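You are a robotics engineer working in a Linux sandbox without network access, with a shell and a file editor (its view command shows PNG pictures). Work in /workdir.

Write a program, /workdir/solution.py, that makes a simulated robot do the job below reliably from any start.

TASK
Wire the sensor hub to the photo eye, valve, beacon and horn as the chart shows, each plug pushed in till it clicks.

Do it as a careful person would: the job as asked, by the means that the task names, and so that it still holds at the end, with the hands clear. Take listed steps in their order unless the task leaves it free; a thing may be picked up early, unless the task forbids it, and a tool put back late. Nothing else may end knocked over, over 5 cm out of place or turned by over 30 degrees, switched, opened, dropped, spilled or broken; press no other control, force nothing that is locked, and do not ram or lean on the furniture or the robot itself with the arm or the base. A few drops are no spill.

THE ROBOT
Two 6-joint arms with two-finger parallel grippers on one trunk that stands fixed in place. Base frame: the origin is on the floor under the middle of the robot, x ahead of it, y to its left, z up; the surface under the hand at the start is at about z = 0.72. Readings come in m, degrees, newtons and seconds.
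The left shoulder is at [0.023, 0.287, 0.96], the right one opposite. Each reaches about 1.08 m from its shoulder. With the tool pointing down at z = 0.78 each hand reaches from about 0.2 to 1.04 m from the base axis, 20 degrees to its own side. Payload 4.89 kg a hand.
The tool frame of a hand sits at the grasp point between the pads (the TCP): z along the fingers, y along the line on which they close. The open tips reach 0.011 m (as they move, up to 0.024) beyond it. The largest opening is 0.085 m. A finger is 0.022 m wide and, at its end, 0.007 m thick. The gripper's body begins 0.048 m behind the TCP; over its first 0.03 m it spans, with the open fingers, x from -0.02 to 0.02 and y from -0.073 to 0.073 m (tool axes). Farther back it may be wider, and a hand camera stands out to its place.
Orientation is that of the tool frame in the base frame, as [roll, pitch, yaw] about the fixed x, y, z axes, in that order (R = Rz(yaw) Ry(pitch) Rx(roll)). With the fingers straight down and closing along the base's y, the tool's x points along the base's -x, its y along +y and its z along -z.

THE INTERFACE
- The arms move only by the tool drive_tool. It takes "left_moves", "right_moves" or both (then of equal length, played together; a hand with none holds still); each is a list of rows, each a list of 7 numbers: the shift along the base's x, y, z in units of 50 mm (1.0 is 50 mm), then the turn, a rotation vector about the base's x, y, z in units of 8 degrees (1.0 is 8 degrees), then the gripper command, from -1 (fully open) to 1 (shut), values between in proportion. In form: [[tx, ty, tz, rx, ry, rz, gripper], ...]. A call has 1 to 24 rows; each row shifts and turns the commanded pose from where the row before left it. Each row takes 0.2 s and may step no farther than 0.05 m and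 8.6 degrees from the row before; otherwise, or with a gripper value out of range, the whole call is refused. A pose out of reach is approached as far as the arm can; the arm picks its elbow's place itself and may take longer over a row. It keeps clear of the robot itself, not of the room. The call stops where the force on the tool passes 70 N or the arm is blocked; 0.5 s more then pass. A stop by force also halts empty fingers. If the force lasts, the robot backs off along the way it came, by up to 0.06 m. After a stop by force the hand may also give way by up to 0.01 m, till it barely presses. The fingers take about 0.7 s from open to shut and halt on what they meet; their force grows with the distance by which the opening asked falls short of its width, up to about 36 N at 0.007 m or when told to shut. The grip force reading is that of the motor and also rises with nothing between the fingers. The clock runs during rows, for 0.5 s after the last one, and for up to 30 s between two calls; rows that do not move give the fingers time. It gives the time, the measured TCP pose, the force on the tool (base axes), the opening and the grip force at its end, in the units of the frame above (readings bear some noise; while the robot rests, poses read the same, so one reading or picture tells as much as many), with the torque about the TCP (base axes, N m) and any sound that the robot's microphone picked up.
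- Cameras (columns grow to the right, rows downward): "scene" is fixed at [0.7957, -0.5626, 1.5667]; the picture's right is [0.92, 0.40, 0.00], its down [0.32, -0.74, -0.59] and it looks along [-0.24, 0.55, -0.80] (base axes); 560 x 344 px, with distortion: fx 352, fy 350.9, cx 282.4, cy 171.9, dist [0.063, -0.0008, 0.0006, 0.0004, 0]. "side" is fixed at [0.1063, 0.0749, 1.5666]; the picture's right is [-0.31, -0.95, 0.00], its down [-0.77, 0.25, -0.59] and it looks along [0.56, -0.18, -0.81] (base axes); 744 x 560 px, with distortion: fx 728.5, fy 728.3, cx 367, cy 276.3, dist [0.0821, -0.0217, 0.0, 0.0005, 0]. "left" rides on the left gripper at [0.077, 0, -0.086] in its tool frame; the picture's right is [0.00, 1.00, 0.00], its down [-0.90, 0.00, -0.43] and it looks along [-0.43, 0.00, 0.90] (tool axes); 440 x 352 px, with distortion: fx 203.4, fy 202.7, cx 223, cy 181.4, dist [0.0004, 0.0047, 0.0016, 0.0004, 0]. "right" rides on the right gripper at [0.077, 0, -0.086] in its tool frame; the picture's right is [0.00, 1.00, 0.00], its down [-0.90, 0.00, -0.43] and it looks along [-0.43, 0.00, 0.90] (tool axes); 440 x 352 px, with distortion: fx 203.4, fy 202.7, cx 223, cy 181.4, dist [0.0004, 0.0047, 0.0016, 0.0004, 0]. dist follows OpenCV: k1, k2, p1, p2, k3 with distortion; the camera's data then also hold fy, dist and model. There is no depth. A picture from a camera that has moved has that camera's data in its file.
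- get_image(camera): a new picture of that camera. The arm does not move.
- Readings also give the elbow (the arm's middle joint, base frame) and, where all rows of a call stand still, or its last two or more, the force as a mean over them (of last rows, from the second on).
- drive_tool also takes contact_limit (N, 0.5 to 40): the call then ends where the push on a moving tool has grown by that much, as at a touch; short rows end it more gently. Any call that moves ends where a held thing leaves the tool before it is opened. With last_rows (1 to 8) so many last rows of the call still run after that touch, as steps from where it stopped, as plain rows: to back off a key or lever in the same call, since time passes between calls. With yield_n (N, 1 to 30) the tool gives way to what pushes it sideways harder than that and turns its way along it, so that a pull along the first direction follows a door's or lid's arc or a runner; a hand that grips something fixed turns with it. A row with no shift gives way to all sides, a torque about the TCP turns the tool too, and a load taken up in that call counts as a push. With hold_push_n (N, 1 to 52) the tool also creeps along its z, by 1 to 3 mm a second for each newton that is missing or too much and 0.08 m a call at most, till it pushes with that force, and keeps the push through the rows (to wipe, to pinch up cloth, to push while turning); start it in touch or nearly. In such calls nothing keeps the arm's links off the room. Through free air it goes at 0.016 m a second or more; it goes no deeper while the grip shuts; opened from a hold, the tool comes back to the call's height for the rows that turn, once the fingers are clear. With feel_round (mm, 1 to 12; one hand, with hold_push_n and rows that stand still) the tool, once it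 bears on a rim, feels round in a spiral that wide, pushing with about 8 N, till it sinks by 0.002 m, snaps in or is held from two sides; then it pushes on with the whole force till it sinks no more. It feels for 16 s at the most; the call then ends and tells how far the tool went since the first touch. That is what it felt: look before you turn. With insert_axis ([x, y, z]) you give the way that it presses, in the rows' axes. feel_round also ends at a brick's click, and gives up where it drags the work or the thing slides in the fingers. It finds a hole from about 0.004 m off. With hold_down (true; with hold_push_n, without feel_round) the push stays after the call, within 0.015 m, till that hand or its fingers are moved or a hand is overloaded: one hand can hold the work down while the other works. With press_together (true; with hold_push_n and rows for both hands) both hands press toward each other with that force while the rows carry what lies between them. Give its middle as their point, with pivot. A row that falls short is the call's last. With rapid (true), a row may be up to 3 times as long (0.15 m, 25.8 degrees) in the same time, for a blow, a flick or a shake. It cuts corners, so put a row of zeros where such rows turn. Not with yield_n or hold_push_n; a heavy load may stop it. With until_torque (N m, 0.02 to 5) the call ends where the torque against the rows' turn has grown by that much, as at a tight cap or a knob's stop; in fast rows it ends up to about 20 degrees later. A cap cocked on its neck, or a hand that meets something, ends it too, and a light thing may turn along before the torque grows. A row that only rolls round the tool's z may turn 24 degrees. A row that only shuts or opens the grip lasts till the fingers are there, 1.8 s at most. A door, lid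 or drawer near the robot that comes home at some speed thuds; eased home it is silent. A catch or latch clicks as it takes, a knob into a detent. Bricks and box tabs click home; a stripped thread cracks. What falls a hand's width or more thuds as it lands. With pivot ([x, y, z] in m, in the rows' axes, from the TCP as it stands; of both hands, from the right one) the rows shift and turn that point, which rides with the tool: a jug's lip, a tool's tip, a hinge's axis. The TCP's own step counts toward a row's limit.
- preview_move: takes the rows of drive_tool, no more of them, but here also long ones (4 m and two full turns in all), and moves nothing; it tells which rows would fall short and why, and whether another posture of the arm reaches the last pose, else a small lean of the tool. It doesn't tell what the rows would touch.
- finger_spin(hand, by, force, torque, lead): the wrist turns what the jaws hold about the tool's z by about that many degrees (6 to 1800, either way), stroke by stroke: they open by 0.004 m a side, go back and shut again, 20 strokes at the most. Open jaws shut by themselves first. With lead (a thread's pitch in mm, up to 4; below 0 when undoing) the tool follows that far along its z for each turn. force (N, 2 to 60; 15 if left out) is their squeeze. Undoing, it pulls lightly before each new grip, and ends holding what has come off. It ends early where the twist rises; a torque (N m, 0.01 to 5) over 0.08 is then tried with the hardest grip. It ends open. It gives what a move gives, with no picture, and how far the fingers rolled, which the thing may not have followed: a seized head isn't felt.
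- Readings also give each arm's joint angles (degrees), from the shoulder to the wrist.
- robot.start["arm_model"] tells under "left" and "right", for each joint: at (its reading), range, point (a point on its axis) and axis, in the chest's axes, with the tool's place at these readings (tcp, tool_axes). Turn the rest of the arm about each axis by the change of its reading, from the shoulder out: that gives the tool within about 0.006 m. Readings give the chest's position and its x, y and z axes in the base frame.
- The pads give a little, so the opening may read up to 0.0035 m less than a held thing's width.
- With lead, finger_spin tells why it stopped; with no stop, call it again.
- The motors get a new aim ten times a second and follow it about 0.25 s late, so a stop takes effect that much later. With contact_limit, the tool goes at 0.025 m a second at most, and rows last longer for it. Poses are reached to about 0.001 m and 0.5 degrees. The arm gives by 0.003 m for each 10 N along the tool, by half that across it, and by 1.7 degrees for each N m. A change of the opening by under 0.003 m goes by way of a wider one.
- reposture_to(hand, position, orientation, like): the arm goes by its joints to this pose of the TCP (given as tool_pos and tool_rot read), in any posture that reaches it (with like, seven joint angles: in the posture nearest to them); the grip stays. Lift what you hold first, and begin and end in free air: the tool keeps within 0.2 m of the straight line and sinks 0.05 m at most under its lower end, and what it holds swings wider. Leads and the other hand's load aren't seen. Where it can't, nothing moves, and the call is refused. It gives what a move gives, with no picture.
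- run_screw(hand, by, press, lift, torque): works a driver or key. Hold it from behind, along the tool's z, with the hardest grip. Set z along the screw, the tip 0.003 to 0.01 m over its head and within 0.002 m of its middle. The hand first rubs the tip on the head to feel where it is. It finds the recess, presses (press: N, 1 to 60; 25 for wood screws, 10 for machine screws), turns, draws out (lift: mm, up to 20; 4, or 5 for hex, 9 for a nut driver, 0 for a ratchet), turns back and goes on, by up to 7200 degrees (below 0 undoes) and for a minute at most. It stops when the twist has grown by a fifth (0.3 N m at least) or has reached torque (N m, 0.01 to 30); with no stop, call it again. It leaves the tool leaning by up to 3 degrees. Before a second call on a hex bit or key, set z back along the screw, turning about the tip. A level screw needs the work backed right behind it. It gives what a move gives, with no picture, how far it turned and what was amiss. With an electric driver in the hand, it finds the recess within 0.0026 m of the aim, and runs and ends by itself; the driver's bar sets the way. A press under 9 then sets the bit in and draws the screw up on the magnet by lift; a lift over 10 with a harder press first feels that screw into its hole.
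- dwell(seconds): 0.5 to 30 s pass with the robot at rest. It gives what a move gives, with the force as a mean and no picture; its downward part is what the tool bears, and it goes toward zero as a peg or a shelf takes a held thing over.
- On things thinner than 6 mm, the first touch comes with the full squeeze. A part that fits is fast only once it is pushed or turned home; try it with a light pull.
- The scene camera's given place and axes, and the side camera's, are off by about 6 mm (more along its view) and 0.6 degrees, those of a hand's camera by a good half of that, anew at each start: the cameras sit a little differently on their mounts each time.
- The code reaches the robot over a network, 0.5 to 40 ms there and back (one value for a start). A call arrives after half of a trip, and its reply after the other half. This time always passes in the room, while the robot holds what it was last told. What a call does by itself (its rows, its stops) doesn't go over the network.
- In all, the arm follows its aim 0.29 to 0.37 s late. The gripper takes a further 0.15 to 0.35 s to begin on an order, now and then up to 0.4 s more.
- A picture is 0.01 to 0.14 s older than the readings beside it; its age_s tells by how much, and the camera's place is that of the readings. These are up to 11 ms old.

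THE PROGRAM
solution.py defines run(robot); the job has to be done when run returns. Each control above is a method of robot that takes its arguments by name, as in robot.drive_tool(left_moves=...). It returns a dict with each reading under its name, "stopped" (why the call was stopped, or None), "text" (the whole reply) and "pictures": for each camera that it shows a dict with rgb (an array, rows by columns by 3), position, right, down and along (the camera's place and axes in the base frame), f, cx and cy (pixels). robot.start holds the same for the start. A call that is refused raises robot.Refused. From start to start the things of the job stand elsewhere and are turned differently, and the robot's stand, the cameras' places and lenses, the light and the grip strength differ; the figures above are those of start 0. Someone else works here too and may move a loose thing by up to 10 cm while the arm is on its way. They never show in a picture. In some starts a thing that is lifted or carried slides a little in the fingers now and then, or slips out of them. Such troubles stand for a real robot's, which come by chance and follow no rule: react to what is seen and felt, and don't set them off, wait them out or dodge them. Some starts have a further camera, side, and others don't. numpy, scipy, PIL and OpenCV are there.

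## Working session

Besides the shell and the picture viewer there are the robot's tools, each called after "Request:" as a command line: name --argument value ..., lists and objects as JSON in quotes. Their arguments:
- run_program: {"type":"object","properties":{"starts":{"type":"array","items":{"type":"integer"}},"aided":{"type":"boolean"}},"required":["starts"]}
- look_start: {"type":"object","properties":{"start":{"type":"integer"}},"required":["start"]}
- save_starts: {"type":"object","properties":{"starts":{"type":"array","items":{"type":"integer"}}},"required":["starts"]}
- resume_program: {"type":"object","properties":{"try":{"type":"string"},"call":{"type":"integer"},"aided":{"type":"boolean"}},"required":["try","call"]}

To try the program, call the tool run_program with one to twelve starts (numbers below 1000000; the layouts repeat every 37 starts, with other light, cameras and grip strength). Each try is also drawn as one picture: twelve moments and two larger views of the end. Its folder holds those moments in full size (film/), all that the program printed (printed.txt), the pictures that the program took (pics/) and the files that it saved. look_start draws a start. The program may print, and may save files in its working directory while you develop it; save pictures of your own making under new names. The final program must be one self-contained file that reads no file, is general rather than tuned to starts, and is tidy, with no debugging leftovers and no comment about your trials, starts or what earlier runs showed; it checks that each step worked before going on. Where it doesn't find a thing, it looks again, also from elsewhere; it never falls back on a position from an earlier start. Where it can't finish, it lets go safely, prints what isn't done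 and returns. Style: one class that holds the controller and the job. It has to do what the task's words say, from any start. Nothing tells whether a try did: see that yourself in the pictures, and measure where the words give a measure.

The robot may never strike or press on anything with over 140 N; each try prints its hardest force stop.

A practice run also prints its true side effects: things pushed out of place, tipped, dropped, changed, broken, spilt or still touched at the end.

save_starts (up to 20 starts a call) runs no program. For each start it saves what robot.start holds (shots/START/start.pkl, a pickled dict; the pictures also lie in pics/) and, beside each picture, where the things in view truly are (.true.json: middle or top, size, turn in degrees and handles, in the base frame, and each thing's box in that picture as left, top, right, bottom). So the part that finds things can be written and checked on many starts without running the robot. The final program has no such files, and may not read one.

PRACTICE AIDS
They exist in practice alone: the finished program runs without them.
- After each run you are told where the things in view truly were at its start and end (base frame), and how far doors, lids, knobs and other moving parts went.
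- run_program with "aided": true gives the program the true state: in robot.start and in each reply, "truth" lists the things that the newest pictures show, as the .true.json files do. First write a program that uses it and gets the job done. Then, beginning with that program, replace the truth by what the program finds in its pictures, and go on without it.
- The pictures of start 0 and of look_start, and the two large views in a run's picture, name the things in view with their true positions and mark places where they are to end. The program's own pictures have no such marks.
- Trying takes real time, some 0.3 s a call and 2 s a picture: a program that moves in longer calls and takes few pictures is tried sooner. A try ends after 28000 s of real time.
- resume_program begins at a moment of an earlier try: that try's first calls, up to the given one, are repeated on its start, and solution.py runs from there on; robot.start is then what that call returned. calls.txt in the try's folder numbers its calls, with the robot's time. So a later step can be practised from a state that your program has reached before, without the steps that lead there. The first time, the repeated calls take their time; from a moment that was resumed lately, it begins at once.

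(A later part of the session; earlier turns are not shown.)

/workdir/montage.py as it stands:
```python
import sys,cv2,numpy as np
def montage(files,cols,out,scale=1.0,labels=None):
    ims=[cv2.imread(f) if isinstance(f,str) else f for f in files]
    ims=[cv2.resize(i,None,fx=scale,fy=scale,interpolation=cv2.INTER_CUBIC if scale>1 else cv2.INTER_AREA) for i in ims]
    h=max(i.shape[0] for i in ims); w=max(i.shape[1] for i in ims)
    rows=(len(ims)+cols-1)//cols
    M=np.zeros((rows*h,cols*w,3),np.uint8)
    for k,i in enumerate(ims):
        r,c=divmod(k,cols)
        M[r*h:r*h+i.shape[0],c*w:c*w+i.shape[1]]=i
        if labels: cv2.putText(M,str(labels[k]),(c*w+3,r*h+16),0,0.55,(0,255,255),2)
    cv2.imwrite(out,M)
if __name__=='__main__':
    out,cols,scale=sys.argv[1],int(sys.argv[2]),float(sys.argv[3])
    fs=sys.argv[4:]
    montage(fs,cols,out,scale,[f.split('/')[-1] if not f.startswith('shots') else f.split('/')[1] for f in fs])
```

```bash
cd /workdir && cat src/50_act.py
```

```text
    # ---------------------------------------------------------------- handling

    def let_go(self, opening):
        """Ease off, open the fingers and lift them clear, giving way to what hangs on them.

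        Once up they open wide, which drops a cable that has jammed between them.
        """
        place, axes = self.pose()
        if np.linalg.norm(self.force()) > 3:
            self.move(place, axes)
        self.set_opening(opening)
        for wider in (0.012, 0.024, 0.036, 0.012):
            clear = place - 0.02 * axes[:, 2]
            if not self.follow([(clear, axes), (np.append(clear[:2], max(clear[2], 0.12)), axes)],
                               contact_limit=3, pace=0.02):
                break
            pull = self.force()
            log("HOOKED", self.pose()[0] * 1000, pull)  #DBG
            place = self.pose()[0] + 0.01 * pull / max(np.linalg.norm(pull), 0.1)
            self.move(place, axes, contact_limit=3, pace=0.005)
            place = self.pose()[0]
            if self.clearance(place, axes, opening + wider) > 0.002:
                self.set_opening(opening + wider)
        self.set_opening(0.05)
        self.opening[self.hand] = PLUG_OPENING

    def come_down(self, grip, heading, roll, opening, beyond):
        """Lower the open fingers to a grip, feeling the way; returns how far they stay short."""
        self.set_opening(opening)
        free = grip.place - 0.02 * grip.axes[:, 2]
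        below = self.pose()[0] * [1, 1, 0]
        low = self.clearance(free, grip.axes, opening) > 0.012 and self.gap(below[None]) > 0.029
        self.travel(free + 0.035 * UP, heading, grip.lean, roll, over=0.09 if low else 0.125)
        if not self.move(free, grip.axes, contact_limit=5, pace=0.01):
            self.move(grip.place + beyond * grip.axes[:, 2], grip.axes, contact_limit=3, pace=0.003)
        return (grip.place - self.pose()[0]) @ grip.axes[:, 2]

    def squeeze(self):
        """Shut the fingers in steps; returns False as soon as they ride up on what they meet."""
        resting = self.force()[2]
        for opening in (*np.arange(self.opening[self.hand] - 0.006, 0.007, -0.004), 0.0):
            self.set_opening(opening)
            if self.force()[2] > resting + 8:
                log("WEDGE", opening, self.width(), self.force())  #DBG
                return False
        return True

    def take_plug(self, plug, grip, room):
        """Grip a plug; returns its offset and lean in the hand, or None."""
        self.come_down(grip, plug.heading, grip.roll, PLUG_OPENING, 0.0)
        place, axes = self.pose()
        depth = FINGER_REACH - (plug.centre - place) @ axes[:, 2]
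        log("take", round((grip.place - place) @ grip.axes[:, 2] * 1000, 1), round(depth * 1000, 1), round(grip.lean), grip.roll)  #DBG
        if depth > 0.001:
            if self.squeeze() and 0.0115 < self.width() < 0.016:
                place, axes = self.pose()
                axis = plug.axis @ axes
                return SimpleNamespace(colour=plug.colour, offset=(plug.centre - place) @ axes * [1, 0, 1],
                                       lean=np.degrees(np.arctan2(axis[2], -axis[0])))
            log("  width", self.width())  #DBG
        elif depth > -0.004:
            self.nudge(plug, room)
        self.attempts.append((plug.centre, "take"))
        self.let_go(PLUG_OPENING)
        return None

    def nudge(self, plug, room):
        """Cage a plug with fingers that a cable holds up, and slide it to where there is room."""
        place, axes = self.pose()
        place[2] += 0.0008
        across = np.cross(UP, plug.axis)
        beside = lattice(plug.centre - 0.011 * plug.axis - 0.015 * across,
                         0.03 * across, 0.011 * plug.axis, 2, 3)
        shifts = [step * across for step in (0.014, -0.014, 0.02, -0.02, 0.028, -0.028)
                  if self.clearance(place + step * across, axes) > 0.003
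                  and self.arm_margin(place + step * across, axes) > 0.012]
        if shifts:
            shift = max(shifts, key=lambda shift: np.minimum(on_plan(room, beside + shift), 0.014).mean()
                        - 0.05 * np.linalg.norm(shift))
            log("nudge", shift * 1000)  #DBG
            self.move(place, axes)
            self.set_opening(0.016)
            self.move(place + shift, axes, contact_limit=4, pace=0.004)

    def held_plug(self, hold):  #DBG
        view = self.look()  #DBG
        place, axes = self.pose()  #DBG
        axis = axes @ direction(180, hold.lean)  #DBG
        line = lattice(place + axes @ hold.offset - 0.045 * axis - 0.001 * axes[:, 1], 0.001 * axes[:, 1], 0.0005 * axis, 3, 90)  #DBG
        cable = sample(view, view.cues["cable"], line).mean(axis=1)  #DBG
        log("held", -45 + 0.5 * np.cumsum(cable - 0.3).argmax(), round(float(cable.max()), 2), self.width())  #DBG

    def carry(self, hold, grip, socket):
        """Bring the held plug before its socket; returns the pose that seats it, or None."""
        seat = self.seat_pose(socket, hold.offset, hold.lean)
        if seat is None:
            return None
        place, axes = self.pose()
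        heading = self.heading()
        stroke = self.free_stroke(grip, heading + 180, self.retreat(place + axes @ hold.offset, heading))
        back = place - stroke * direction(heading)
        high = 0.08
        poses = [(back + 0.004 * UP, axes), (np.append(back[:2], high), axes)]
        if self.follow(poses, contact_limit=6, pace=0.02):
            return None
        if self.travel(seat.place - 0.04 * INWARD + 0.02 * UP, 90, hold.lean, seat.roll, over=high,
                       contact_limit=6):
            return None
        if self.move(seat.place - 0.019 * INWARD, seat.axes, contact_limit=6, pace=0.01, rest=2):
            return None
        return seat if self.width() > 0.0115 else None

    def push_home(self, hold, socket, seat):
        """Push the plug into the socket before it; returns whether it clicked.

        A pin that misses is felt into the hole. If it then sticks, the hand is
        swung about the pin's tip till the plug lies along the socket's axis.
        """
        self.sounds = ""
        self.move(seat.place + 0.007 * INWARD, seat.axes, contact_limit=20, pace=0.002)
        log("pushed", (self.pose()[0] - seat.place) * 1000, self.sounds)  #DBG
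        if "snap" not in self.sounds:
            place, axes = self.pose()
            self.move(place - 0.002 * INWARD, axes)
            self.drive([(np.zeros(3), np.zeros(3))] * 10, hold_push_n=20, feel_round=8,
                       insert_axis=(self.axes @ INWARD).tolist())
            self.aim[self.hand] = self.measured(self.hand)
            log("felt", (self.pose()[0] - seat.place) * 1000, self.sounds)  #DBG
        off = self.pose()[0] - seat.place
        rise = -off @ attitude(90, 0, seat.roll)[:, 2]
        for part in (0.8, 0.4, 1.2) if off[1] > -0.008 else ():
            tilt = np.degrees(np.arctan(part * rise / PIN_END))
            level = self.seat_pose(socket, hold.offset, hold.lean + tilt, [seat.roll])
            if level and "snap" not in self.sounds:
                place = level.place + off * [1, 0, 1] + part * rise * attitude(90, 0, seat.roll)[:, 2]
                self.move(place + (off[1] - 0.002) * INWARD, level.axes, contact_limit=15, pace=0.002)
                self.move(place + 0.007 * INWARD, level.axes, contact_limit=20, pace=0.002)
                log("levelled", round(tilt, 1), (self.pose()[0] - level.place) * 1000, self.sounds)  #DBG
        return "snap" in self.sounds and "pop" not in self.sounds

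    def put_down(self):
        """Lay the held plug on the bench in front of the devices."""
        place, axes = self.pose()
        if self.width() > 0.003:
            if place[1] > -0.09:
                self.move(place - 0.02 * INWARD, axes, contact_limit=8, pace=0.01)
                self.move(np.array([place[0], -0.1, place[2] + 0.01]), axes, contact_limit=8, pace=0.02)
            place, axes = self.pose()
            place[2] -= self.tip_height(place, axes, PLUG_OPENING) - 0.002
            self.move(place, axes, contact_limit=3, pace=0.005)
        self.let_go(PLUG_OPENING)

    def plug_in(self, plug, grip, socket, room):
        """Take a plug and seat it; returns whether it clicked."""
        hold = self.take_plug(plug, grip, room)
        if hold is None:
            return False
        self.held_plug(hold)  #DBG
        seat = self.carry(hold, grip, socket)
        self.held_plug(hold)  #DBG
        if seat and self.push_home(hold, socket, seat):
            self.let_go(PLUG_OPENING)
            self.wired.add(socket)
            self.blanks = 0
            return True
        self.put_down()
        return False

    def press_again(self, socket, crept):
        """Take a plug that has crept out of its socket by this much, and push it home."""
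        self.wired.discard(socket)
        seat = self.seat_pose(socket, (FINGER_REACH - 0.006) * UP, 8)
        if seat:
            grip = SimpleNamespace(place=seat.place - crept * INWARD, axes=seat.axes, lean=8)
            if self.come_down(grip, 90, seat.roll, PLUG_OPENING, 0.0) < 0.005:
                self.set_opening(0.0)
                self.move(seat.place + 0.009 * INWARD, seat.axes, contact_limit=20, pace=0.002)
            log("pressed", socket, (self.pose()[0] - seat.place) * 1000, self.width())  #DBG
            self.let_go(PLUG_OPENING)
        self.wired.add(socket)

    def take_hold(self, grip):
        """Grip a lead to shift it; returns whether it is between the fingers."""
        short = self.come_down(grip, grip.heading, 0, grip.opening, 0.0 if grip.on_plug else 0.0015)
        if short < 0.0055 and self.squeeze() and 0.002 < self.width() < grip.opening - 0.005:
            log("  hold", self.width(), self.pose()[0] * 1000) if VERBOSE else 0  #DBG
            return True
        log("  hold width", self.width(), self.pose()[0] * 1000)  #DBG
        self.attempts.append((grip.spot, "hold"))
        self.let_go(grip.opening)
        return False

    def lay_down(self, grip, goal=None):
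        """Set the held lead down at a pose, or else where the hand is, and let go."""
        place, axes = goal or self.pose()
        low = place - (self.tip_height(place, axes, grip.opening) - 0.004) * UP
        self.move(low, axes, contact_limit=4, pace=0.01)
        self.let_go(grip.opening)

    def free_stroke(self, grip, heading, length):
        """How far the hand can go from a grip along a heading, just over the table."""
        for stroke in np.arange(0.005, length + 0.005, 0.005):
            place = grip.place + 0.006 * UP + stroke * direction(heading)
            if (self.clearance(place, grip.axes, grip.opening) < 0.0025
                    or self.arm_margin(place, grip.axes) < 0.005):
                return stroke - 0.005
        return length

    def slide_out(self, grip, length):
        """Pull a lead back along the table, so that its plug passes under the seated ones."""
        back = grip.along + 180
        strokes = {swing: self.free_stroke(grip, back + swing, length) for swing in range(-80, 81, 10)}
        swing = max(strokes, key=lambda swing: strokes[swing] * (1 - abs(swing) / 200
                                                                 - 0.3 * direction(back + swing)[1]))
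        stroke = strokes[swing]
        log("slide_out", grip.spot * 1000, round(grip.lever * 1000), round(length * 1000), round(stroke * 1000), swing)  #DBG
        if not self.take_hold(grip):
            return False
        place = self.pose()[0] + 0.006 * UP
        stopped = self.follow([(place, grip.axes), (place + stroke * direction(back + swing), grip.axes)],
                              contact_limit=5, pace=0.01)
        self.lay_down(grip)
        if stopped or stroke < 0.02:
            self.attempts.append((grip.spot, "hold"))
        return not stopped

    def draw_out(self, plug, lead, laid, holds):
        """Shift a plug that can't be seated from where it lies into the open, by one of the holds."""
        self.attempts.append((plug.centre, "draw"))
        caught = self.trapped_length(plug, lead, 0.08)
        for hold in holds:
            hold.cost += 0.15 * (hold.lever + PIN_END < caught)
        grips = self.grips_for(holds)
        if not grips:
            log("no hold")  #DBG
            return False
        note("draw", cables=lead.cables, path=lead.path, grip=grips[0], room=lead.room)  #DBG
        trapped = self.trapped_length(plug, lead, grips[0].lever)
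        places = islice(self.free_places(plug, lead, laid, grips[0].lever), 40)
        plan = None if trapped else self.shift_plan(grips, places)
        if plan is None:
            return self.slide_out(grips[0], max(trapped + 0.03, 0.06))
        grip = plan.grip
        note("draw", cables=lead.cables, path=lead.path, grip=grip, room=lead.room, goal=plan.goal)  #DBG
        if not self.take_hold(grip):
            return False
        place = self.pose()[0] + 0.006 * UP
        retreat = (self.retreat(plug.centre, plug.heading) if grip.on_plug
                   else np.clip(0.6 * grip.lever, 0.05, 0.1))
        back = place - self.free_stroke(grip, grip.along + 180, retreat) * direction(grip.along)
        high = max(place[2], FINGER_REACH + lift_for(grip.lever))
        start, end = (np.append(point[:2], high) for point in (back, plan.goal + plan.stroke))
        poses = [(start + part * (end - start), turn("z", part * plan.swing) @ grip.axes)
                 for part in np.linspace(0, 1, 12)]
        if min(self.clearance(*pose, grip.opening) for pose in poses) < 0.003:
            start[2] = end[2] = high = max(high, 0.125)
        way = (place, back, start) if inland(plug.centre) > 0 else (place + 0.04 * UP, start)
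        stopped = (self.follow([(point, grip.axes) for point in way], contact_limit=5, pace=0.02)
                   or self.travel(end, grip.heading + plan.swing, grip.lean, over=high, contact_limit=5))
        if stopped:
            log("shift stopped", self.pose()[0] * 1000, stopped[:90])  #DBG
            self.attempts.append((grip.spot, "hold"))
        self.lay_down(grip, None if stopped else (plan.goal, plan.axes))
        return not stopped

    def haul_in(self, views, loose):
        """Bring a lead that hangs over the table's edge back onto it; returns whether one was seen."""
        end = self.overhang(views)
        others = [plug for some in loose.values() for plug in some]
        if (end is None or self.tried("haul", end.spot, 0.1) > 2 + 2 * self.blanks
                or any(np.linalg.norm(plug.centre - end.centre) < 0.05 for plug in others)):
            return False
        views = views + [self.look_near(end.centre - 0.06 * end.axis, end.heading, (68, 58, 48))]
        end = self.overhang(views) or end
        self.attempts.append((end.spot, "haul"))
        lead = self.lead_of(end, views, others)
        holds = self.cable_holds(lead, HAULING_OPENING)
        for hold in holds:
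            hold.cost += hold.lever
            hold.lever += HANGING_LENGTH
        end.centre = end.centre + HANGING_LENGTH * end.axis
        placed = self.wired.union(socket for colour, some in loose.items()
                                  for _, socket, _ in self.sockets_for(some, colour))
        end.colour, socket = next((colour, name) for colour, names in self.chart.items()
                                  for name in names if name not in placed)
        straight = 180 * (socket == min(self.chart[end.colour], key=SOCKETS.get))
        log("haul_in", end.centre * 1000, end.heading, socket)  #DBG
        self.draw_out(end, lead, straight + wrap(end.heading - straight), holds)
        return True
```

```bash
cd /workdir && ls runs/024_start1506 | head; grep -c . runs/024_start1506/log.txt; grep -l WEDGE runs/024*/log.txt; sed -n 1,140p runs/024_start1506/log.txt | cut -c1-170
```

```text
calls.txt
draw011.pkl
draw042.pkl
draw046.pkl
draw051.pkl
draw061.pkl
draw077.pkl
draw088.pkl
draw092.pkl
draw096.pkl
987
drive 2.7 [331.6 419.1 461.4] [-0.2 -0.1 -0.2] 0.0852  
row 3.4869473 [0.6 0.2 0.7] 2
drive 7.3 [   1.1 -116.9  217.8] [-0.4 -0.2 -0.2] 0.0851  
VIEW 1
match (np.float32(6.0597625), array([ 0., -0.,  0.]), np.float64(-2.1999999999999957))
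fit 8 0.013327582216138724 [649.8 164.5 720.3] [-0.  -1.   0.8 -0.8 -0.2 -0.3]
drive 10.3 [132.5 -24.4 142.5] [ 1.3  0.1 -0.1] 0.0851  
VIEW 2
fit 12 0.025934984521556473 [648.8 164.1 720.4] [ 0.9 -2.   0.5  1.6 -1.1  1.1]
drive 13.4 [170.7 -41.  126.2] [-0.9  1.  -0.1] 0.0851  
VIEW 3
fit 15 0.04728016190192233 [649.1 164.5 720.4] [ 0.2 -2.   0.9  2.2 -2.3  1.5]
drive 15.9 [  0.  -36.1 111.8] [0.7 0.7 0.3] 0.0851  
VIEW 4
fit 21 0.06032145131509647 [649.2 164.6 720. ] [ 0.1 -2.5  1.3  2.9 -1.8  0.8]
drive 18.5 [-132.8  -22.3  144.3] [-1.1 -0.3 -0.5] 0.0851  
VIEW 5
fit 25 0.05282966752194076 [649.4 164.8 719.2] [-0.1 -3.4  1.8  4.  -1.5 -0. ]
drive 21.6 [-171.7  -38.7  128.3] [-0.4 -0.1 -0.6] 0.0851  
VIEW 6
fit 28 0.07428929294818427 [649.3 164.8 719.3] [ 0.  -3.3  1.6  4.1 -1.3 -0.2]
drive 24.6 [ 30.6  -9.3 371.4] [ 0.   0.  -0.9] 0.0851  
VIEW 7
chart 0.95 [-88.7 103.4   0. ] 6.75 ['red', 'green', 'white', 'blue'] ('beacon', 'eye', 'horn', 'valve') 4.9 20.8
drive 29.2 [ 30.5  -9.2 371.5] [ 0.4 -0.1 -0.6] 0.0225  
drive 31.9 [ 169.8 -154.4  258.7] [-0.1 -0.4  0.3] 0.0225  
VIEW 8
drive 34.6 [-172.  -151.5  259.6] [-0.5  0.2 -1.1] 0.0225  
VIEW 9
survey [('red', [286.0, -123.0], 352, 0.85), ('red', [-148.0, -50.0], 166, 0.84), ('green', [134.0, -187.0], -2, 0.89), ('green', [-307.0, -203.0], 170, 0.87), ('white', 
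TASK white horn  [221.3 -28.1   7. ]
drive 40.0 [218.5 -46.3  96. ] [-0.8 -1.2 -0.1] 0.0225  
VIEW 10
drive 43.9 [191.5 -32.  149.4] [ 0.2  0.8 -0.2] 0.0225  
VIEW 11
inspect white [220.6 -28.9   8.1] 4.4 1.9 0.87
  flat [220.6 -28.3   7. ] 5.5 -0.0 0.86
survey [('red', [287.0, -123.0], 352, 0.89), ('green', [134.0, -187.0], 356, 0.83), ('white', [221.0, -29.0], 4, 0.9), ('white', [157.0, -191.0], 316, 0.41), ('blue', [19
draw_out [111.8 -35.4   0. ] 0 0 109 to [ 180. -150.    7.] -37
drive 50.4 [191.6 -32.1 149.5] [-0.4 -0.5 -0.2] 0.0138  
drive 52.2 [112.1 -35.4  79.1] [ 0.6 -0.3 -0.3] 0.0138  
drive 54.3 [112.7 -34.7  44.1] [0.1 0.5 0.6] 0.0138  
drive 56.7 [112.8 -34.5  25.1] [ 0.5 -0.2  0.3] 0.0138 stopped in row 8 (right hand): the force on the tool changed by as muc 
drive 58.5 [112.8 -34.6  25.1] [ 0.2 -0.3 -0.2] 0.0083  
drive 59.8 [112.8 -34.5  25.1] [-0.8  0.2  1.2] 0.0044  
drive 64.6 [104.2 -34.7 117.7] [ 0.2 -0.5  0. ] 0.0044  
drive 68.4 [ 126.9 -110.9  118. ] [-0.   0.6  0.8] 0.0044  
drive 73.0 [ 93.4 -84.4  28.2] [ 0.  -0.3 -0.4] 0.0044  
drive 74.7 [ 93.4 -84.3  28.1] [0.5 0.4 0.2] 0.0143  
drive 79.0 [ 93.1 -84.6 119.1] [0.8 0.7 0.3] 0.0143  
drive 80.5 [ 93.1 -84.6 119.1] [-0.2 -0.5  0.1] 0.0506  
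drive 85.5 [ 168.9 -152.7  257.4] [-0.3  0.8  0.3] 0.0225  
VIEW 12
drive 88.2 [-170.9 -152.3  257.8] [-0.3 -0.4  0. ] 0.0225  
VIEW 13
survey [('red', [290.0, -128.0], 5, 0.84), ('red', [-140.0, -43.0], 161, 0.78), ('green', [134.0, -188.0], -2, 0.9), ('green', [-307.0, -204.0], 169, 0.89), ('white', [19
TASK red port 1  [-140.2  -43.1    7. ]
drive 93.0 [-140.   -61.2  100. ] [1.  0.9 0. ] 0.0225  
VIEW 14
drive 96.8 [-152.8  -38.9   99.1] [-0.   0.3  0.8] 0.0225  
VIEW 15
inspect red [-140.5  -43.1    7.5] 162.3 -0.2 0.86
  flat [-140.5  -42.9    7. ] 162.0 -0.0 0.86
survey [('red', [-140.0, -43.0], 163, 0.89), ('green', [-307.0, -204.0], 170, 0.82), ('white', [-186.0, -79.0], 205, 0.88), ('blue', [-235.0, -154.0], 172, 0.85), ('blue'
drive 100.7 [-136.9  -49.6   82.1] [ 0.4 -0.7  0.5] 0.0225  
drive 102.8 [-136.8  -50.    47.7] [ 0.7  0.6 -0.4] 0.0225  
drive 105.0 [-138.7  -46.3   31. ] [-0.4 -0.3  1.4] 0.0225 stopped in row 7 (right hand): the force on the tool changed by as muc 
take 3.0 -0.5 8 -7
nudge [ -4.3 -13.3   0. ]
drive 105.8 [-138.7  -46.4   31.2] [-0.1 -1.2  0.4] 0.0225  
drive 107.1 [-138.7  -46.4   31.4] [-0.1  0.1  0.2] 0.0165  
drive 108.5 [-142.6  -59.4   31.2] [-0.1  1.1  0.6] 0.0165  
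drive 109.8 [-142.5  -59.4   31.3] [-0.3 -0.   0.2] 0.0223  
drive 114.0 [-140.7  -62.9  120.3] [ 0.2 -1.1  0.1] 0.0223  
drive 115.4 [-140.7  -62.9  120.4] [-0.1 -0.7 -0.1] 0.0503  
SETBACK
drive 118.8 [-170.8 -153.4  257.7] [ 0.3  0.1 -0.3] 0.0223  
VIEW 16
drive 121.6 [ 169.7 -154.5  257.2] [ 0.3 -0.1 -0.4] 0.0223  
VIEW 17
survey [('red', [289.0, -130.0], 3, 0.84), ('red', [-145.0, -56.0], 164, 0.79), ('green', [134.0, -188.0], -2, 0.9), ('green', [-307.0, -204.0], 169, 0.89), ('white', [19
TASK red beacon  [ 289.5 -129.6    7. ]
drive 126.0 [ 284.3 -148.3   99.4] [ 0.4  1.  -0.2] 0.0223  
VIEW 18
drive 129.9 [ 273.  -130.7  100.4] [-0.1 -0.   0. ] 0.0223  
VIEW 19
inspect red [ 290.  -129.     6.7] 3.4 0.5 0.86
  flat [ 289.8 -129.1    7. ] 3.6 0.0 0.86
survey [('red', [290.0, -129.0], 3, 0.91), ('white', [196.0, -142.0], 313, 0.83), ('blue', [202.0, -242.0], 283, 0.52)]
drive 133.3 [ 273.2 -130.2   80.2] [-0.2 -0.6 -0.3] 0.0223  
drive 135.3 [ 272.9 -129.1   45.1] [-0.2 -0.2 -0.1] 0.0223  
drive 137.7 [ 281.2 -129.9   27.2] [ 0.3 -0.7 -0.5] 0.0223 stopped in row 7 (right hand): the force on the tool changed by as muc 
take 0.4 1.8 23 0
drive 139.5 [ 281.2 -129.8   27.4] [0.7 0.4 0.5] 0.0162  
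drive 140.8 [ 281.1 -129.9   27.4] [0.7 0.4 1.8] 0.0142  
drive 142.0 [ 281.1 -129.8   27.4] [0.6 0.4 3.1] 0.0142  
drive 143.5 [ 281.  -129.8   27.4] [ 0.3 -0.1  3. ] 0.0142  
VIEW 20
held -18.5 1.0 0.0142
drive 146.9 [ 263.7 -130.6   78.9] [ 0.1  0.4 -0.1] 0.0142  
drive 152.7 [159.8 -67.5  70. ] [-0.3  0.5 -0.5] 0.0142  
drive 154.9 [160.  -47.5  50.8] [-0.   0.4 -0.4] 0.0142  
VIEW 21
held -17.5 1.0 0.0142
drive 158.7 [161.  -29.5  50.3] [ 1.7 -1.5 -1.2] 0.0142 stopped in row 14 (right hand): the force on the tool changed by as mu ['heard: snap']
pushed [ 1.  -1.8 -0.2] heard: snap
drive 159.9 [160.1 -29.3  51.2] [-0.4 -0.9  0. ] 0.0223  
drive 163.4 [160.2 -36.7 121.1] [0.1 0.1 1. ] 0.0222  
drive 164.7 [160.2 -36.7 121.1] [ 0.1  0.9 -0.9] 0.0502  
drive 166.9 [ 167.4 -152.9  259.2] [-0.6 -0.2  0. ] 0.0223  
VIEW 22
drive 169.7 [-171.6 -152.2  258.2] [ 0.4 -0.5  0.3] 0.0223  
VIEW 23
survey [('red', [-180.0, -42.0], 149, 0.84), ('green', [134.0, -188.0], -2, 0.9), ('green', [-307.0, -204.0], 169, 0.89), ('white', [181.0, -176.0], 340, 0.88), ('white',
TASK red port 1  [-179.9  -42.     7. ]
drive 174.4 [-182.1  -59.8   96.8] [-0.3  0.4  0.5] 0.0223  
VIEW 24
drive 178.1 [-193.2  -33.6  100.7] [ 0.5  0.4 -1. ] 0.0223  
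VIEW 25
inspect red [-180.9  -41.2    6.9] 152.5 -0.0 0.86
  flat [-180.9  -41.3    7. ] 152.6 -0.0 0.85
survey [('red', [-181.0, -41.0], 152, 0.87), ('green', [-307.0, -204.0], 169, 0.9), ('white', [-227.0, -73.0], 199, 0.88), ('blue', [-235.0, -154.0], 172, 0.86)]
drive 182.7 [-167.8  -48.4   80.3] [0.4 0.5 1.3] 0.0223  
drive 184.7 [-165.9  -49.8   45.3] [-0.   0.8  0.5] 0.0223  
drive 186.8 [-170.6  -45.4   31.4] [ 0.8 -0.2  0.2] 0.0223 stopped in row 7 (right hand): the force on the tool changed by as muc 
take 5.2 -3.0 23 0
nudge [ -6.5 -12.4   0. ]
drive 187.6 [-171.1  -45.3   31.6] [0.7 0.1 0.1] 0.0223  
drive 189.5 [-171.3  -45.2   31.8] [-0.6 -0.5  0.7] 0.0164  
drive 190.9 [-177.   -57.6   32.6] [ 0.3 -0.2 -0.3] 0.0164  
drive 192.2 [-176.9  -57.6   32.5] [ 0.1  0.4 -0.1] 0.0223  
drive 196.4 [-171.   -61.3  118.9] [-0.2 -0.3  0.2] 0.0223  
drive 197.8 [-171.1  -61.3  118.9] [-0.1  0.3 -0.4] 0.0503  
SETBACK
drive 200.8 [-170.4 -153.9  258.7] [-0.   0.6 -0.4] 0.0227  
VIEW 26
drive 203.6 [ 170.6 -152.5  258.6] [ 0.5 -0.6 -0.1] 0.0227  
VIEW 27
survey [('red', [-184.0, -52.0], 146, 0.77), ('green', [-307.0, -204.0], 169, 0.89), ('green', [134.0, -187.0], -2, 0.89), ('white', [183.0, -177.0], 336, 0.88), ('white'
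TASK white horn  [ 183.1 -176.8    7. ]
```

```bash
cd /workdir && grep -E "^(survey|TASK|VIEW|SETBACK|pushed|felt|slide_out|draw_out|unsure|HOOK|seated|  hold)" runs/024_start1506/log.txt | grep -vE "^VIEW" | cut -c1-330 | sed -n 1,75p; ls runs/024_start1506/ runs/024_start1506/film | head -60
```

```text
survey [('red', [286.0, -123.0], 352, 0.85), ('red', [-148.0, -50.0], 166, 0.84), ('green', [134.0, -187.0], -2, 0.89), ('green', [-307.0, -203.0], 170, 0.87), ('white', [-222.0, -63.0], 183, 0.87), ('white', [221.0, -28.0], 8, 0.86), ('blue', [197.0, -243.0], 347, 0.88), ('blue', [-235.0, -154.0], 172, 0.87)]
TASK white horn  [221.3 -28.1   7. ]
survey [('red', [287.0, -123.0], 352, 0.89), ('green', [134.0, -187.0], 356, 0.83), ('white', [221.0, -29.0], 4, 0.9), ('white', [157.0, -191.0], 316, 0.41), ('blue', [197.0, -243.0], 345, 0.85)]
draw_out [111.8 -35.4   0. ] 0 0 109 to [ 180. -150.    7.] -37
survey [('red', [290.0, -128.0], 5, 0.84), ('red', [-140.0, -43.0], 161, 0.78), ('green', [134.0, -188.0], -2, 0.9), ('green', [-307.0, -204.0], 169, 0.89), ('white', [195.0, -143.0], 315, 0.87), ('white', [-186.0, -79.0], 203, 0.86), ('blue', [197.0, -243.0], 347, 0.89), ('blue', [-235.0, -154.0], 172, 0.84)]
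TASK red port 1  [-140.2  -43.1    7. ]
survey [('red', [-140.0, -43.0], 163, 0.89), ('green', [-307.0, -204.0], 170, 0.82), ('white', [-186.0, -79.0], 205, 0.88), ('blue', [-235.0, -154.0], 172, 0.85), ('blue', [-240.0, -159.0], 262, 0.43)]
SETBACK
survey [('red', [289.0, -130.0], 3, 0.84), ('red', [-145.0, -56.0], 164, 0.79), ('green', [134.0, -188.0], -2, 0.9), ('green', [-307.0, -204.0], 169, 0.89), ('white', [197.0, -144.0], 313, 0.88), ('white', [-192.0, -88.0], 201, 0.85), ('blue', [197.0, -243.0], 347, 0.88), ('blue', [-235.0, -154.0], 172, 0.84)]
TASK red beacon  [ 289.5 -129.6    7. ]
survey [('red', [290.0, -129.0], 3, 0.91), ('white', [196.0, -142.0], 313, 0.83), ('blue', [202.0, -242.0], 283, 0.52)]
pushed [ 1.  -1.8 -0.2] heard: snap
survey [('red', [-180.0, -42.0], 149, 0.84), ('green', [134.0, -188.0], -2, 0.9), ('green', [-307.0, -204.0], 169, 0.89), ('white', [181.0, -176.0], 340, 0.88), ('white', [-228.0, -73.0], 197, 0.87), ('blue', [197.0, -243.0], 347, 0.89), ('blue', [-235.0, -154.0], 172, 0.86)]
TASK red port 1  [-179.9  -42.     7. ]
survey [('red', [-181.0, -41.0], 152, 0.87), ('green', [-307.0, -204.0], 169, 0.9), ('white', [-227.0, -73.0], 199, 0.88), ('blue', [-235.0, -154.0], 172, 0.86)]
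SETBACK
survey [('red', [-184.0, -52.0], 146, 0.77), ('green', [-307.0, -204.0], 169, 0.89), ('green', [134.0, -187.0], -2, 0.89), ('white', [183.0, -177.0], 336, 0.88), ('white', [-236.0, -69.0], 183, 0.86), ('blue', [197.0, -243.0], 348, 0.89), ('blue', [-235.0, -154.0], 171, 0.86)]
TASK white horn  [ 183.1 -176.8    7. ]
survey [('green', [134.0, -187.0], -2, 0.88), ('white', [183.0, -176.0], 336, 0.84), ('blue', [197.0, -243.0], 346, 0.89)]
pushed [ 1.3 -1.   0.2] heard: snap
survey [('red', [-103.0, -65.0], 121, 0.82), ('green', [-313.0, -204.0], 173, 0.89), ('green', [128.0, -184.0], 2, 0.89), ('white', [-129.0, -83.0], 170, 0.83), ('blue', [197.0, -243.0], 347, 0.89), ('blue', [-235.0, -154.0], 172, 0.85)]
TASK white port 3  [-129.3  -83.5    7. ]
survey [('red', [-103.0, -64.0], 122, 0.88), ('green', [-313.0, -203.0], 171, 0.76), ('white', [-130.0, -84.0], 172, 0.87), ('blue', [-235.0, -154.0], 171, 0.88)]
pushed [ 0.8 -0.2 -2.1] heard: snap
survey [('red', [25.0, -25.0], 78, 0.74), ('green', [-313.0, -207.0], 180, 0.89), ('green', [130.0, -196.0], 0, 0.87), ('blue', [197.0, -243.0], 347, 0.89), ('blue', [-235.0, -154.0], 172, 0.83)]
TASK red port 1  [ 24.7 -24.8   7. ]
survey [('red', [23.0, -25.0], 72, 0.82), ('green', [-314.0, -207.0], 181, 0.66), ('green', [131.0, -196.0], 1, 0.51), ('blue', [197.0, -243.0], 345, 0.75), ('blue', [-235.0, -154.0], 173, 0.67)]
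unsure [ 23.2 -25.1   6.4] 72 0.82
slide_out [  55.8 -154.8    0. ] 143 115 115 0
  hold width 0.0144 [  55.8 -155.1   29.5]
SETBACK
survey [('red', [27.0, -26.0], 75, np.float64(0.59)), ('green', [-313.0, -206.0], 179, np.float64(0.89)), ('green', [129.0, -195.0], 2, np.float64(0.88)), ('blue', [197.0, -243.0], 347, np.float64(0.88)), ('blue', [-236.0, -154.0], 172, np.float64(0.85))]
TASK red port 1  [ 26.8 -25.5   7. ]
survey [('red', [26.0, -25.0], 69, np.float64(0.62)), ('blue', [-235.0, -154.0], 172, np.float64(0.7))]
slide_out [ 23.6 -77.7   0. ] 49 110 110 0
SETBACK
survey [('red', [28.0, -28.0], 68, np.float64(0.57)), ('green', [-313.0, -207.0], 179, np.float64(0.9)), ('green', [129.0, -197.0], 2, np.float64(0.86)), ('blue', [197.0, -243.0], 347, np.float64(0.89)), ('blue', [-236.0, -154.0], 171, np.float64(0.86))]
TASK red port 1  [ 27.8 -28.1   7. ]
survey [('red', [27.0, -26.0], 65, np.float64(0.59)), ('green', [131.0, -197.0], 2, np.float64(0.51)), ('blue', [198.0, -244.0], 344, np.float64(0.74)), ('blue', [-235.0, -154.0], 172, np.float64(0.7))]
unsure [ 27.2 -25.6   6.8] 65 0.78
slide_out [ -14.5 -129.5    0. ] 113 105 105 0
  hold width 0.0001 [ -14.6 -128.4   25. ]
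SETBACK
survey [('red', [28.0, -28.0], 67, np.float64(0.45)), ('green', [-313.0, -207.0], 179, np.float64(0.9)), ('green', [130.0, -197.0], -1, np.float64(0.87)), ('blue', [197.0, -243.0], 347, np.float64(0.88)), ('blue', [-235.0, -154.0], 172, np.float64(0.83))]
TASK green eye  [-312.7 -207.2    7. ]
survey [('green', [-313.0, -207.0], 179, np.float64(0.92)), ('blue', [-235.0, -154.0], 171, np.float64(0.89))]
pushed [ 0.8 -1.5  0.5] heard: snap
survey [('red', [29.0, -30.0], 69, np.float64(0.45)), ('green', [108.0, -217.0], 354, np.float64(0.91)), ('blue', [197.0, -243.0], 347, np.float64(0.89)), ('blue', [-236.0, -154.0], 172, np.float64(0.86))]
TASK red port 1  [ 29.2 -29.6   7. ]
survey [('red', [27.0, -29.0], 69, np.float64(0.47)), ('blue', [-235.0, -154.0], 172, np.float64(0.69))]
slide_out [  46.4 -147.3    0. ] 123 105 105 0
SETBACK
survey [('red', [31.0, -30.0], 76, np.float64(0.45)), ('green', [108.0, -217.0], -6, np.float64(0.91)), ('blue', [197.0, -243.0], 347, np.float64(0.88)), ('blue', [-236.0, -154.0], 172, np.float64(0.85))]
TASK blue valve  [-235.7 -154.     7. ]
survey [('blue', [-235.0, -154.0], 172, np.float64(0.9))]
pushed [ 0.6 -1.3 -0.7] heard: snap
survey [('red', [32.0, -33.0], 81, np.float64(0.45)), ('green', [89.0, -219.0], 342, np.float64(0.91)), ('blue', [184.0, -247.0], 349, np.float64(0.89))]
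TASK blue port 4  [ 184.  -246.8    7. ]
survey [('green', [90.0, -218.0], 336, np.float64(0.85)), ('blue', [184.0, -246.0], 349, np.float64(0.93))]
pushed [ 0.5 -5.3  0.2] heard: snap
survey [('red', [31.0, -31.0], 79, np.float64(0.48)), ('green', [96.0, -221.0], 332, np.float64(0.9))]
TASK red port 1  [ 30.8 -31.3   7. ]
survey [('red', [33.0, -31.0], 85, np.float64(0.48))]
slide_out [  68.2 -158.1    0. ] 144 105 105 0
SETBACK
survey [('red', [44.0, -31.0], 77, np.float64(0.77)), ('green', [96.0, -222.0], 333, np.float64(0.9))]
TASK green port 2  [  96.4 -221.9    7. ]
survey [('red', [47.0, -25.0], 79, np.float64(0.6)), ('green', [97.0, -222.0], 333, np.float64(0.91))]
pushed [ 0.7 -2.  -0.4] heard: snap
survey [('red', [43.0, -33.0], 77, np.float64(0.82))]
TASK red port 1  [ 42.6 -33.    7. ]
survey [('red', [45.0, -34.0], 79, np.float64(0.72))]
unsure [ 44.8 -34.    6.8] 79 0.72
draw_out [ 37.3 -71.3   0. ] 78 0 38 to [ 140. -100.    7.] 68
  hold width 0.0144 [ 37.4 -70.7  36.5]
runs/024_start1506/:
calls.txt
draw011.pkl
draw042.pkl
draw046.pkl
draw051.pkl
draw061.pkl
draw077.pkl
draw088.pkl
draw092.pkl
draw096.pkl
draw109.pkl
draw114.pkl
draw118.pkl
draw122.pkl
draw127.pkl
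draw131.pkl
draw136.pkl
draw140.pkl
draw145.pkl
draw149.pkl
draw153.pkl
draw163.pkl
film
film.png
log.txt
pics
printed.txt
solution.py
view001.pkl
view002.pkl
view003.pkl
view004.pkl
view005.pkl
view006.pkl
view007.pkl
view008.pkl
view009.pkl
view010.pkl
view011.pkl
view012.pkl
view013.pkl
view014.pkl
view015.pkl
view016.pkl
view017.pkl
view018.pkl
view019.pkl
view020.pkl
view021.pkl
view022.pkl
view023.pkl
view024.pkl
view025.pkl
view026.pkl
view027.pkl
view028.pkl
view029.pkl
view030.pkl
view031.pkl
```

```bash
cd /workdir && cat vw.py; cat src/dbg.py; cat src/30_plugs.py
```

```text
import pickle, numpy as np, cv2, sys
from types import SimpleNamespace
from montage import montage
def loadview(f):
    return SimpleNamespace(**pickle.load(open(f,'rb')))
if __name__=='__main__':
    out,cols,scale=sys.argv[1],int(sys.argv[2]),float(sys.argv[3])
    fs=sys.argv[4:]
    montage([loadview(f).rgb[...,::-1].copy() for f in fs],cols,out,scale,[f.split('/')[-2][4:]+'/'+f.split('/')[-1][4:7] for f in fs])
import pickle, time
np.set_printoptions(precision=1, suppress=True, linewidth=250)
VERBOSE = False
_T0 = time.time()
def log(*a):
    with open("log.txt", "a") as f:
        print(*a, file=f)
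_K = [0]
def keep(job, view):
    _K[0] += 1
    log("VIEW", _K[0])
    d = dict(view.__dict__); d["state"] = dict(origin=job.origin, axes=job.axes, mount=job.mount, pose=job.pose(), width=job.width(), sockets=job.sockets, wired=set(job.wired), readings={k: v for k, v in job.readings.items() if k not in ("pictures",)})
    pickle.dump(d, open(f"view{_K[0]:03d}.pkl", "wb"))
def note(name, **d):
    pickle.dump(d, open(f"{name}{_K[0]:03d}.pkl", "wb"))
def summary(job):
    print("setbacks", {k: v for k, v in job.setbacks.items() if v}, "clock", job.readings["clock"], "views", _K[0])


    # ------------------------------------------------------- finding the leads

    def add_cues(self, view):
        """Per pixel, how much it looks like each part of a lead, and whether that tells."""
        rgb = view.rgb.astype(np.float32)
        bench = lattice([-0.34, -0.29, 0], [0.005, 0, 0], [0, 0.005, 0], 132, 56)
        seen = sample(view, view.clear.astype(np.float32), bench) > 0.99
        wood = np.median(sample(view, rgb, bench)[seen] if seen.any() else rgb[view.clear > 0], axis=0)
        red, green, blue = np.log(rgb / wood + 0.04).transpose(2, 0, 1)
        warm, yellow, light = red - green, green - blue, (red + green + blue) / 3
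        cues = {"red": ramp(warm, 0.15, 0.65) * ramp(yellow, 0.35, 0.15),
                "green": ramp(-warm, 0.15, 0.5) * ramp(yellow, -0.2, -0.05),
                "blue": ramp(-yellow, 0.25, 0.6) * ramp(-warm, 0.1, 0.25),
                "white": (ramp(-yellow, 0.04, 0.17) * ramp(-yellow, 0.5, 0.38)
                          * ramp(warm, 0.15, 0.05) * ramp(light, -0.15, 0.25)),
                "boot": (ramp(light, -0.45, -0.95) * ramp(abs(warm + 0.1), 0.4, 0.25)
                         * ramp(abs(yellow + 0.1), 0.4, 0.25)),
                "cable": ramp(yellow, 0.15, 0.55) * ramp(abs(warm), 0.35, 0.22)}
        view.known, view.cues = {}, {}
        seated = silhouette(view, [corners(box) for box in self.seated_boxes()])
        for part, cue in cues.items():
            alike = seated | silhouette(view, [corners(box) for name in LOOKALIKES[part]
                                               for box in FITTINGS[name]])
            known = view.clear * (1 - cv2.dilate(alike, np.ones((3, 3), np.uint8)))
            view.known[part] = known.astype(np.float32)
            view.cues[part] = (cue * known).astype(np.float32)

    def plan_of(self, views, part, height):
        """A cue seen from above at a height, weighted toward the near and steep views."""
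        points = lattice([*PLAN_CORNER, height], [PLAN_CELL, 0, 0], [0, PLAN_CELL, 0], *PLAN_SHAPE[::-1])
        total = weight = 0
        for view in views:
            distance = np.linalg.norm(points - view.position, axis=2)
            trust = (0.2 / distance) ** 4 * (view.position[2] / distance) ** 8
            total = total + trust * sample(view, view.cues[part], points)
            weight = weight + trust * sample(view, view.known[part], points)
        return (total / np.maximum(weight, 1e-12)).astype(np.float32)

    def least_match(self):
        """How well a plug must match to be heeded; less will do when searches have found nothing."""
        return 0.4 * 0.7 ** self.blanks

    def may_lie(self, plug):
        """Whether a loose plug could be there: on the bench, and not inside a device."""
        inside = any(y > -0.002 and min(abs(x - along) for along in SOCKETS.values()) < 0.025
                     for x, y, _ in (plug.centre, plug.centre + NUT_END * plug.axis))
        return inland(plug.centre) > 0.002 and plug.centre[1] < BOX_DEPTH and not inside

    def plugs_in(self, view, colour):
        """The plugs of a colour that lie on the bench in a view, the best match first."""
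        plan = self.plan_of([view], colour, PLUG_RADIUS)
        blobs = cv2.GaussianBlur(plan, (0, 0), 4) - cv2.GaussianBlur(plan, (0, 0), 14)
        peaks = (blobs >= cv2.dilate(blobs, np.ones((21, 21), np.uint8))) & (blobs > 0.2)
        pattern = [  # weight, part, places along and across a plug
            (1.0, colour, [(x, y) for x in (-0.009, -0.003, 0.003, 0.009) for y in (-0.003, 0.003)]),
            (-1.0, colour, [(x, y) for x in (-0.009, 0, 0.009) for y in (-0.014, 0.014)]
             + [(-0.02, 0), (-0.026, 0), (0.038, 0)]),
            (1.0, "boot", [(x, 0) for x in (-0.015, -0.0175, -0.02)]),
            (0.5, "cable", [(x, 0) for x in (-0.027, -0.031, -0.035)])]
        cues = {part: view.cues[part] + 0.3 * (1 - view.known[part]) for part in ("boot", "cable")}
        cues[colour] = view.cues[colour]
        shifts = lattice([-0.009, -0.009, 0], [0.0015, 0, 0], [0, 0.0015, 0], 13, 13).reshape(-1, 3)
        headings = np.arange(0, 360, 10)
        turns = turn("z", headings[:, None]).transpose(0, 2, 1)
        plugs = []
        spots = sorted(zip(-blobs[peaks], *np.nonzero(peaks)))[:12]
        for _, row, column in spots:
            centres = np.append(PLAN_CORNER + PLAN_CELL * np.array([column, row]), PLUG_RADIUS) + shifts
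            score = 0
            for weight, part, places in pattern:
                turned = np.c_[places, np.zeros(len(places))] @ turns
                points = (centres[:, None, None] + turned).reshape(-1, len(places), 3)
                score = score + weight * sample(view, cues[part], points).mean(axis=1)
            i, j = divmod(score.argmax(), len(headings))
            if score.max() > 0.35 + self.least_match():
                plug = self.fit_plug([view], colour, centres[i], headings[j], spread=(0.02, 0.0005, 0.5))
                if plug.match > self.least_match() and self.may_lie(plug) and all(
                        np.linalg.norm(plug.centre - other.centre) > 0.012 for other in plugs):
                    plugs.append(plug)
                log("  cand", colour, centres[i] * 1000, headings[j], round(float(score.max()), 2), round(plug.match, 2)) if VERBOSE else 0  #DBG
        return sorted(plugs, key=lambda plug: -plug.match)

    def plug_pixels(self, view, colour, centre, axis):
        """Rays round a plug in a view, with their cues and weights for each part."""
        ends = project(view, [centre + (BOOT_END + 0.004) * axis, centre + BODY_HALF * axis])
        scale = view.lens[0, 0] / np.linalg.norm(centre - view.position)
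        mask = np.zeros(view.clear.shape, np.uint8)
        cv2.line(mask, *(tuple(end) for end in np.clip(np.round(ends), -999, 999).astype(int).tolist()),
                 1, int(0.027 * scale) + 2)
        inside = np.nonzero(mask & view.clear)
        if len(inside[0]) < 30:
            return None
        cues = np.array([view.cues[part][inside] for part in ("cable", "boot", colour)])
        weights = np.array([view.known[part][inside] for part in ("cable", "boot", colour)])
        weights[1:] *= 1 - cues[0]
        return SimpleNamespace(eye=view.position, rays=rays_of(view, np.c_[inside[::-1]]),
                               pixel=1 / scale, cues=cues, weights=weights * [[0.7], [0.5], [1.0]])

    def fit_plug(self, views, colour, centre, heading, pitch=0.0, spread=(0.02, 0.01, 15.0)):
        """Fit a plug to views. Spread is the doubt in the guess: level, in height and in pitch."""
        guess = np.r_[centre, heading, pitch]
        doubt = np.array([spread[0], spread[0], spread[1], 1000 * spread[0], spread[2]])

        def compare(p, patch, blur):
            *parts, nose = plug_cover(patch.eye, patch.rays, p[:3], direction(*p[3:]),
                                      blur * patch.pixel)
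            weights = patch.weights * (1 - np.outer([0, 1, colour == "white"], nose))
            return weights * parts, weights * patch.cues

        def misfit(p, patches, blur):
            return np.concatenate([np.subtract(*compare(p, patch, blur)).ravel() for patch in patches]
                                  + [0.7 * (p - guess) / doubt])

        p = guess
        for blur in (1.0, 0.45):
            patches = [self.plug_pixels(view, colour, p[:3], direction(*p[3:])) for view in views]
            patches = [patch for patch in patches if patch]
            p = least_squares(misfit, p, args=(patches, blur), x_scale=[0.001] * 3 + [3, 3],
                              max_nfev=15, xtol=1e-4, ftol=1e-3).x
        matches = []
        for patch in patches:
            model, cues = compare(p, patch, blur)
            _, boot, body = 2 * (model * cues).sum(axis=1) / ((model ** 2 + cues ** 2).sum(axis=1) + 0.5)
            _, boot_seen, seen = model.sum(axis=1) * patch.pixel ** 2 / (4 * BODY_HALF * PLUG_RADIUS)
            boot = max(boot, 0.5 * ramp(boot_seen, 0.08, 0.03))
            matches.append(body ** 2 * np.sqrt(boot) * ramp(seen, 0.15, 0.4))
        match = np.mean(matches) if matches else 0.0
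        return SimpleNamespace(colour=colour, centre=p[:3], heading=p[3], pitch=p[4],
                               axis=direction(*p[3:]), match=float(match))
```

```bash
cd /workdir && python vw.py /tmp/m.png 4 1.0 runs/024_start1506/view0{08,09,27,33,34,35,38,39,41,42,93,104}.pkl
```

```text
Traceback (most recent call last):
  File "/workdir/vw.py", line 9, in <module>
    montage([loadview(f).rgb[...,::-1].copy() for f in fs],cols,out,scale,[f.split('/')[-2][4:]+'/'+f.split('/')[-1][4:7] for f in fs])
             ~~~~~~~~^^^
  File "/workdir/vw.py", line 5, in loadview
    return SimpleNamespace(**pickle.load(open(f,'rb')))
                                         ~~~~^^^^^^^^
FileNotFoundError: [Errno 2] No such file or directory: 'runs/024_start1506/view0104.pkl'
```

View /tmp/m.png

```text
The path /tmp/m.png does not exist. Please provide a valid path.
```

```bash
cd /workdir && python vw.py /tmp/m.png 4 1.0 runs/024_start1506/view{008,009,027,033,034,035,038,039,041,042,093,104}.pkl
```

```text
(no output)
```

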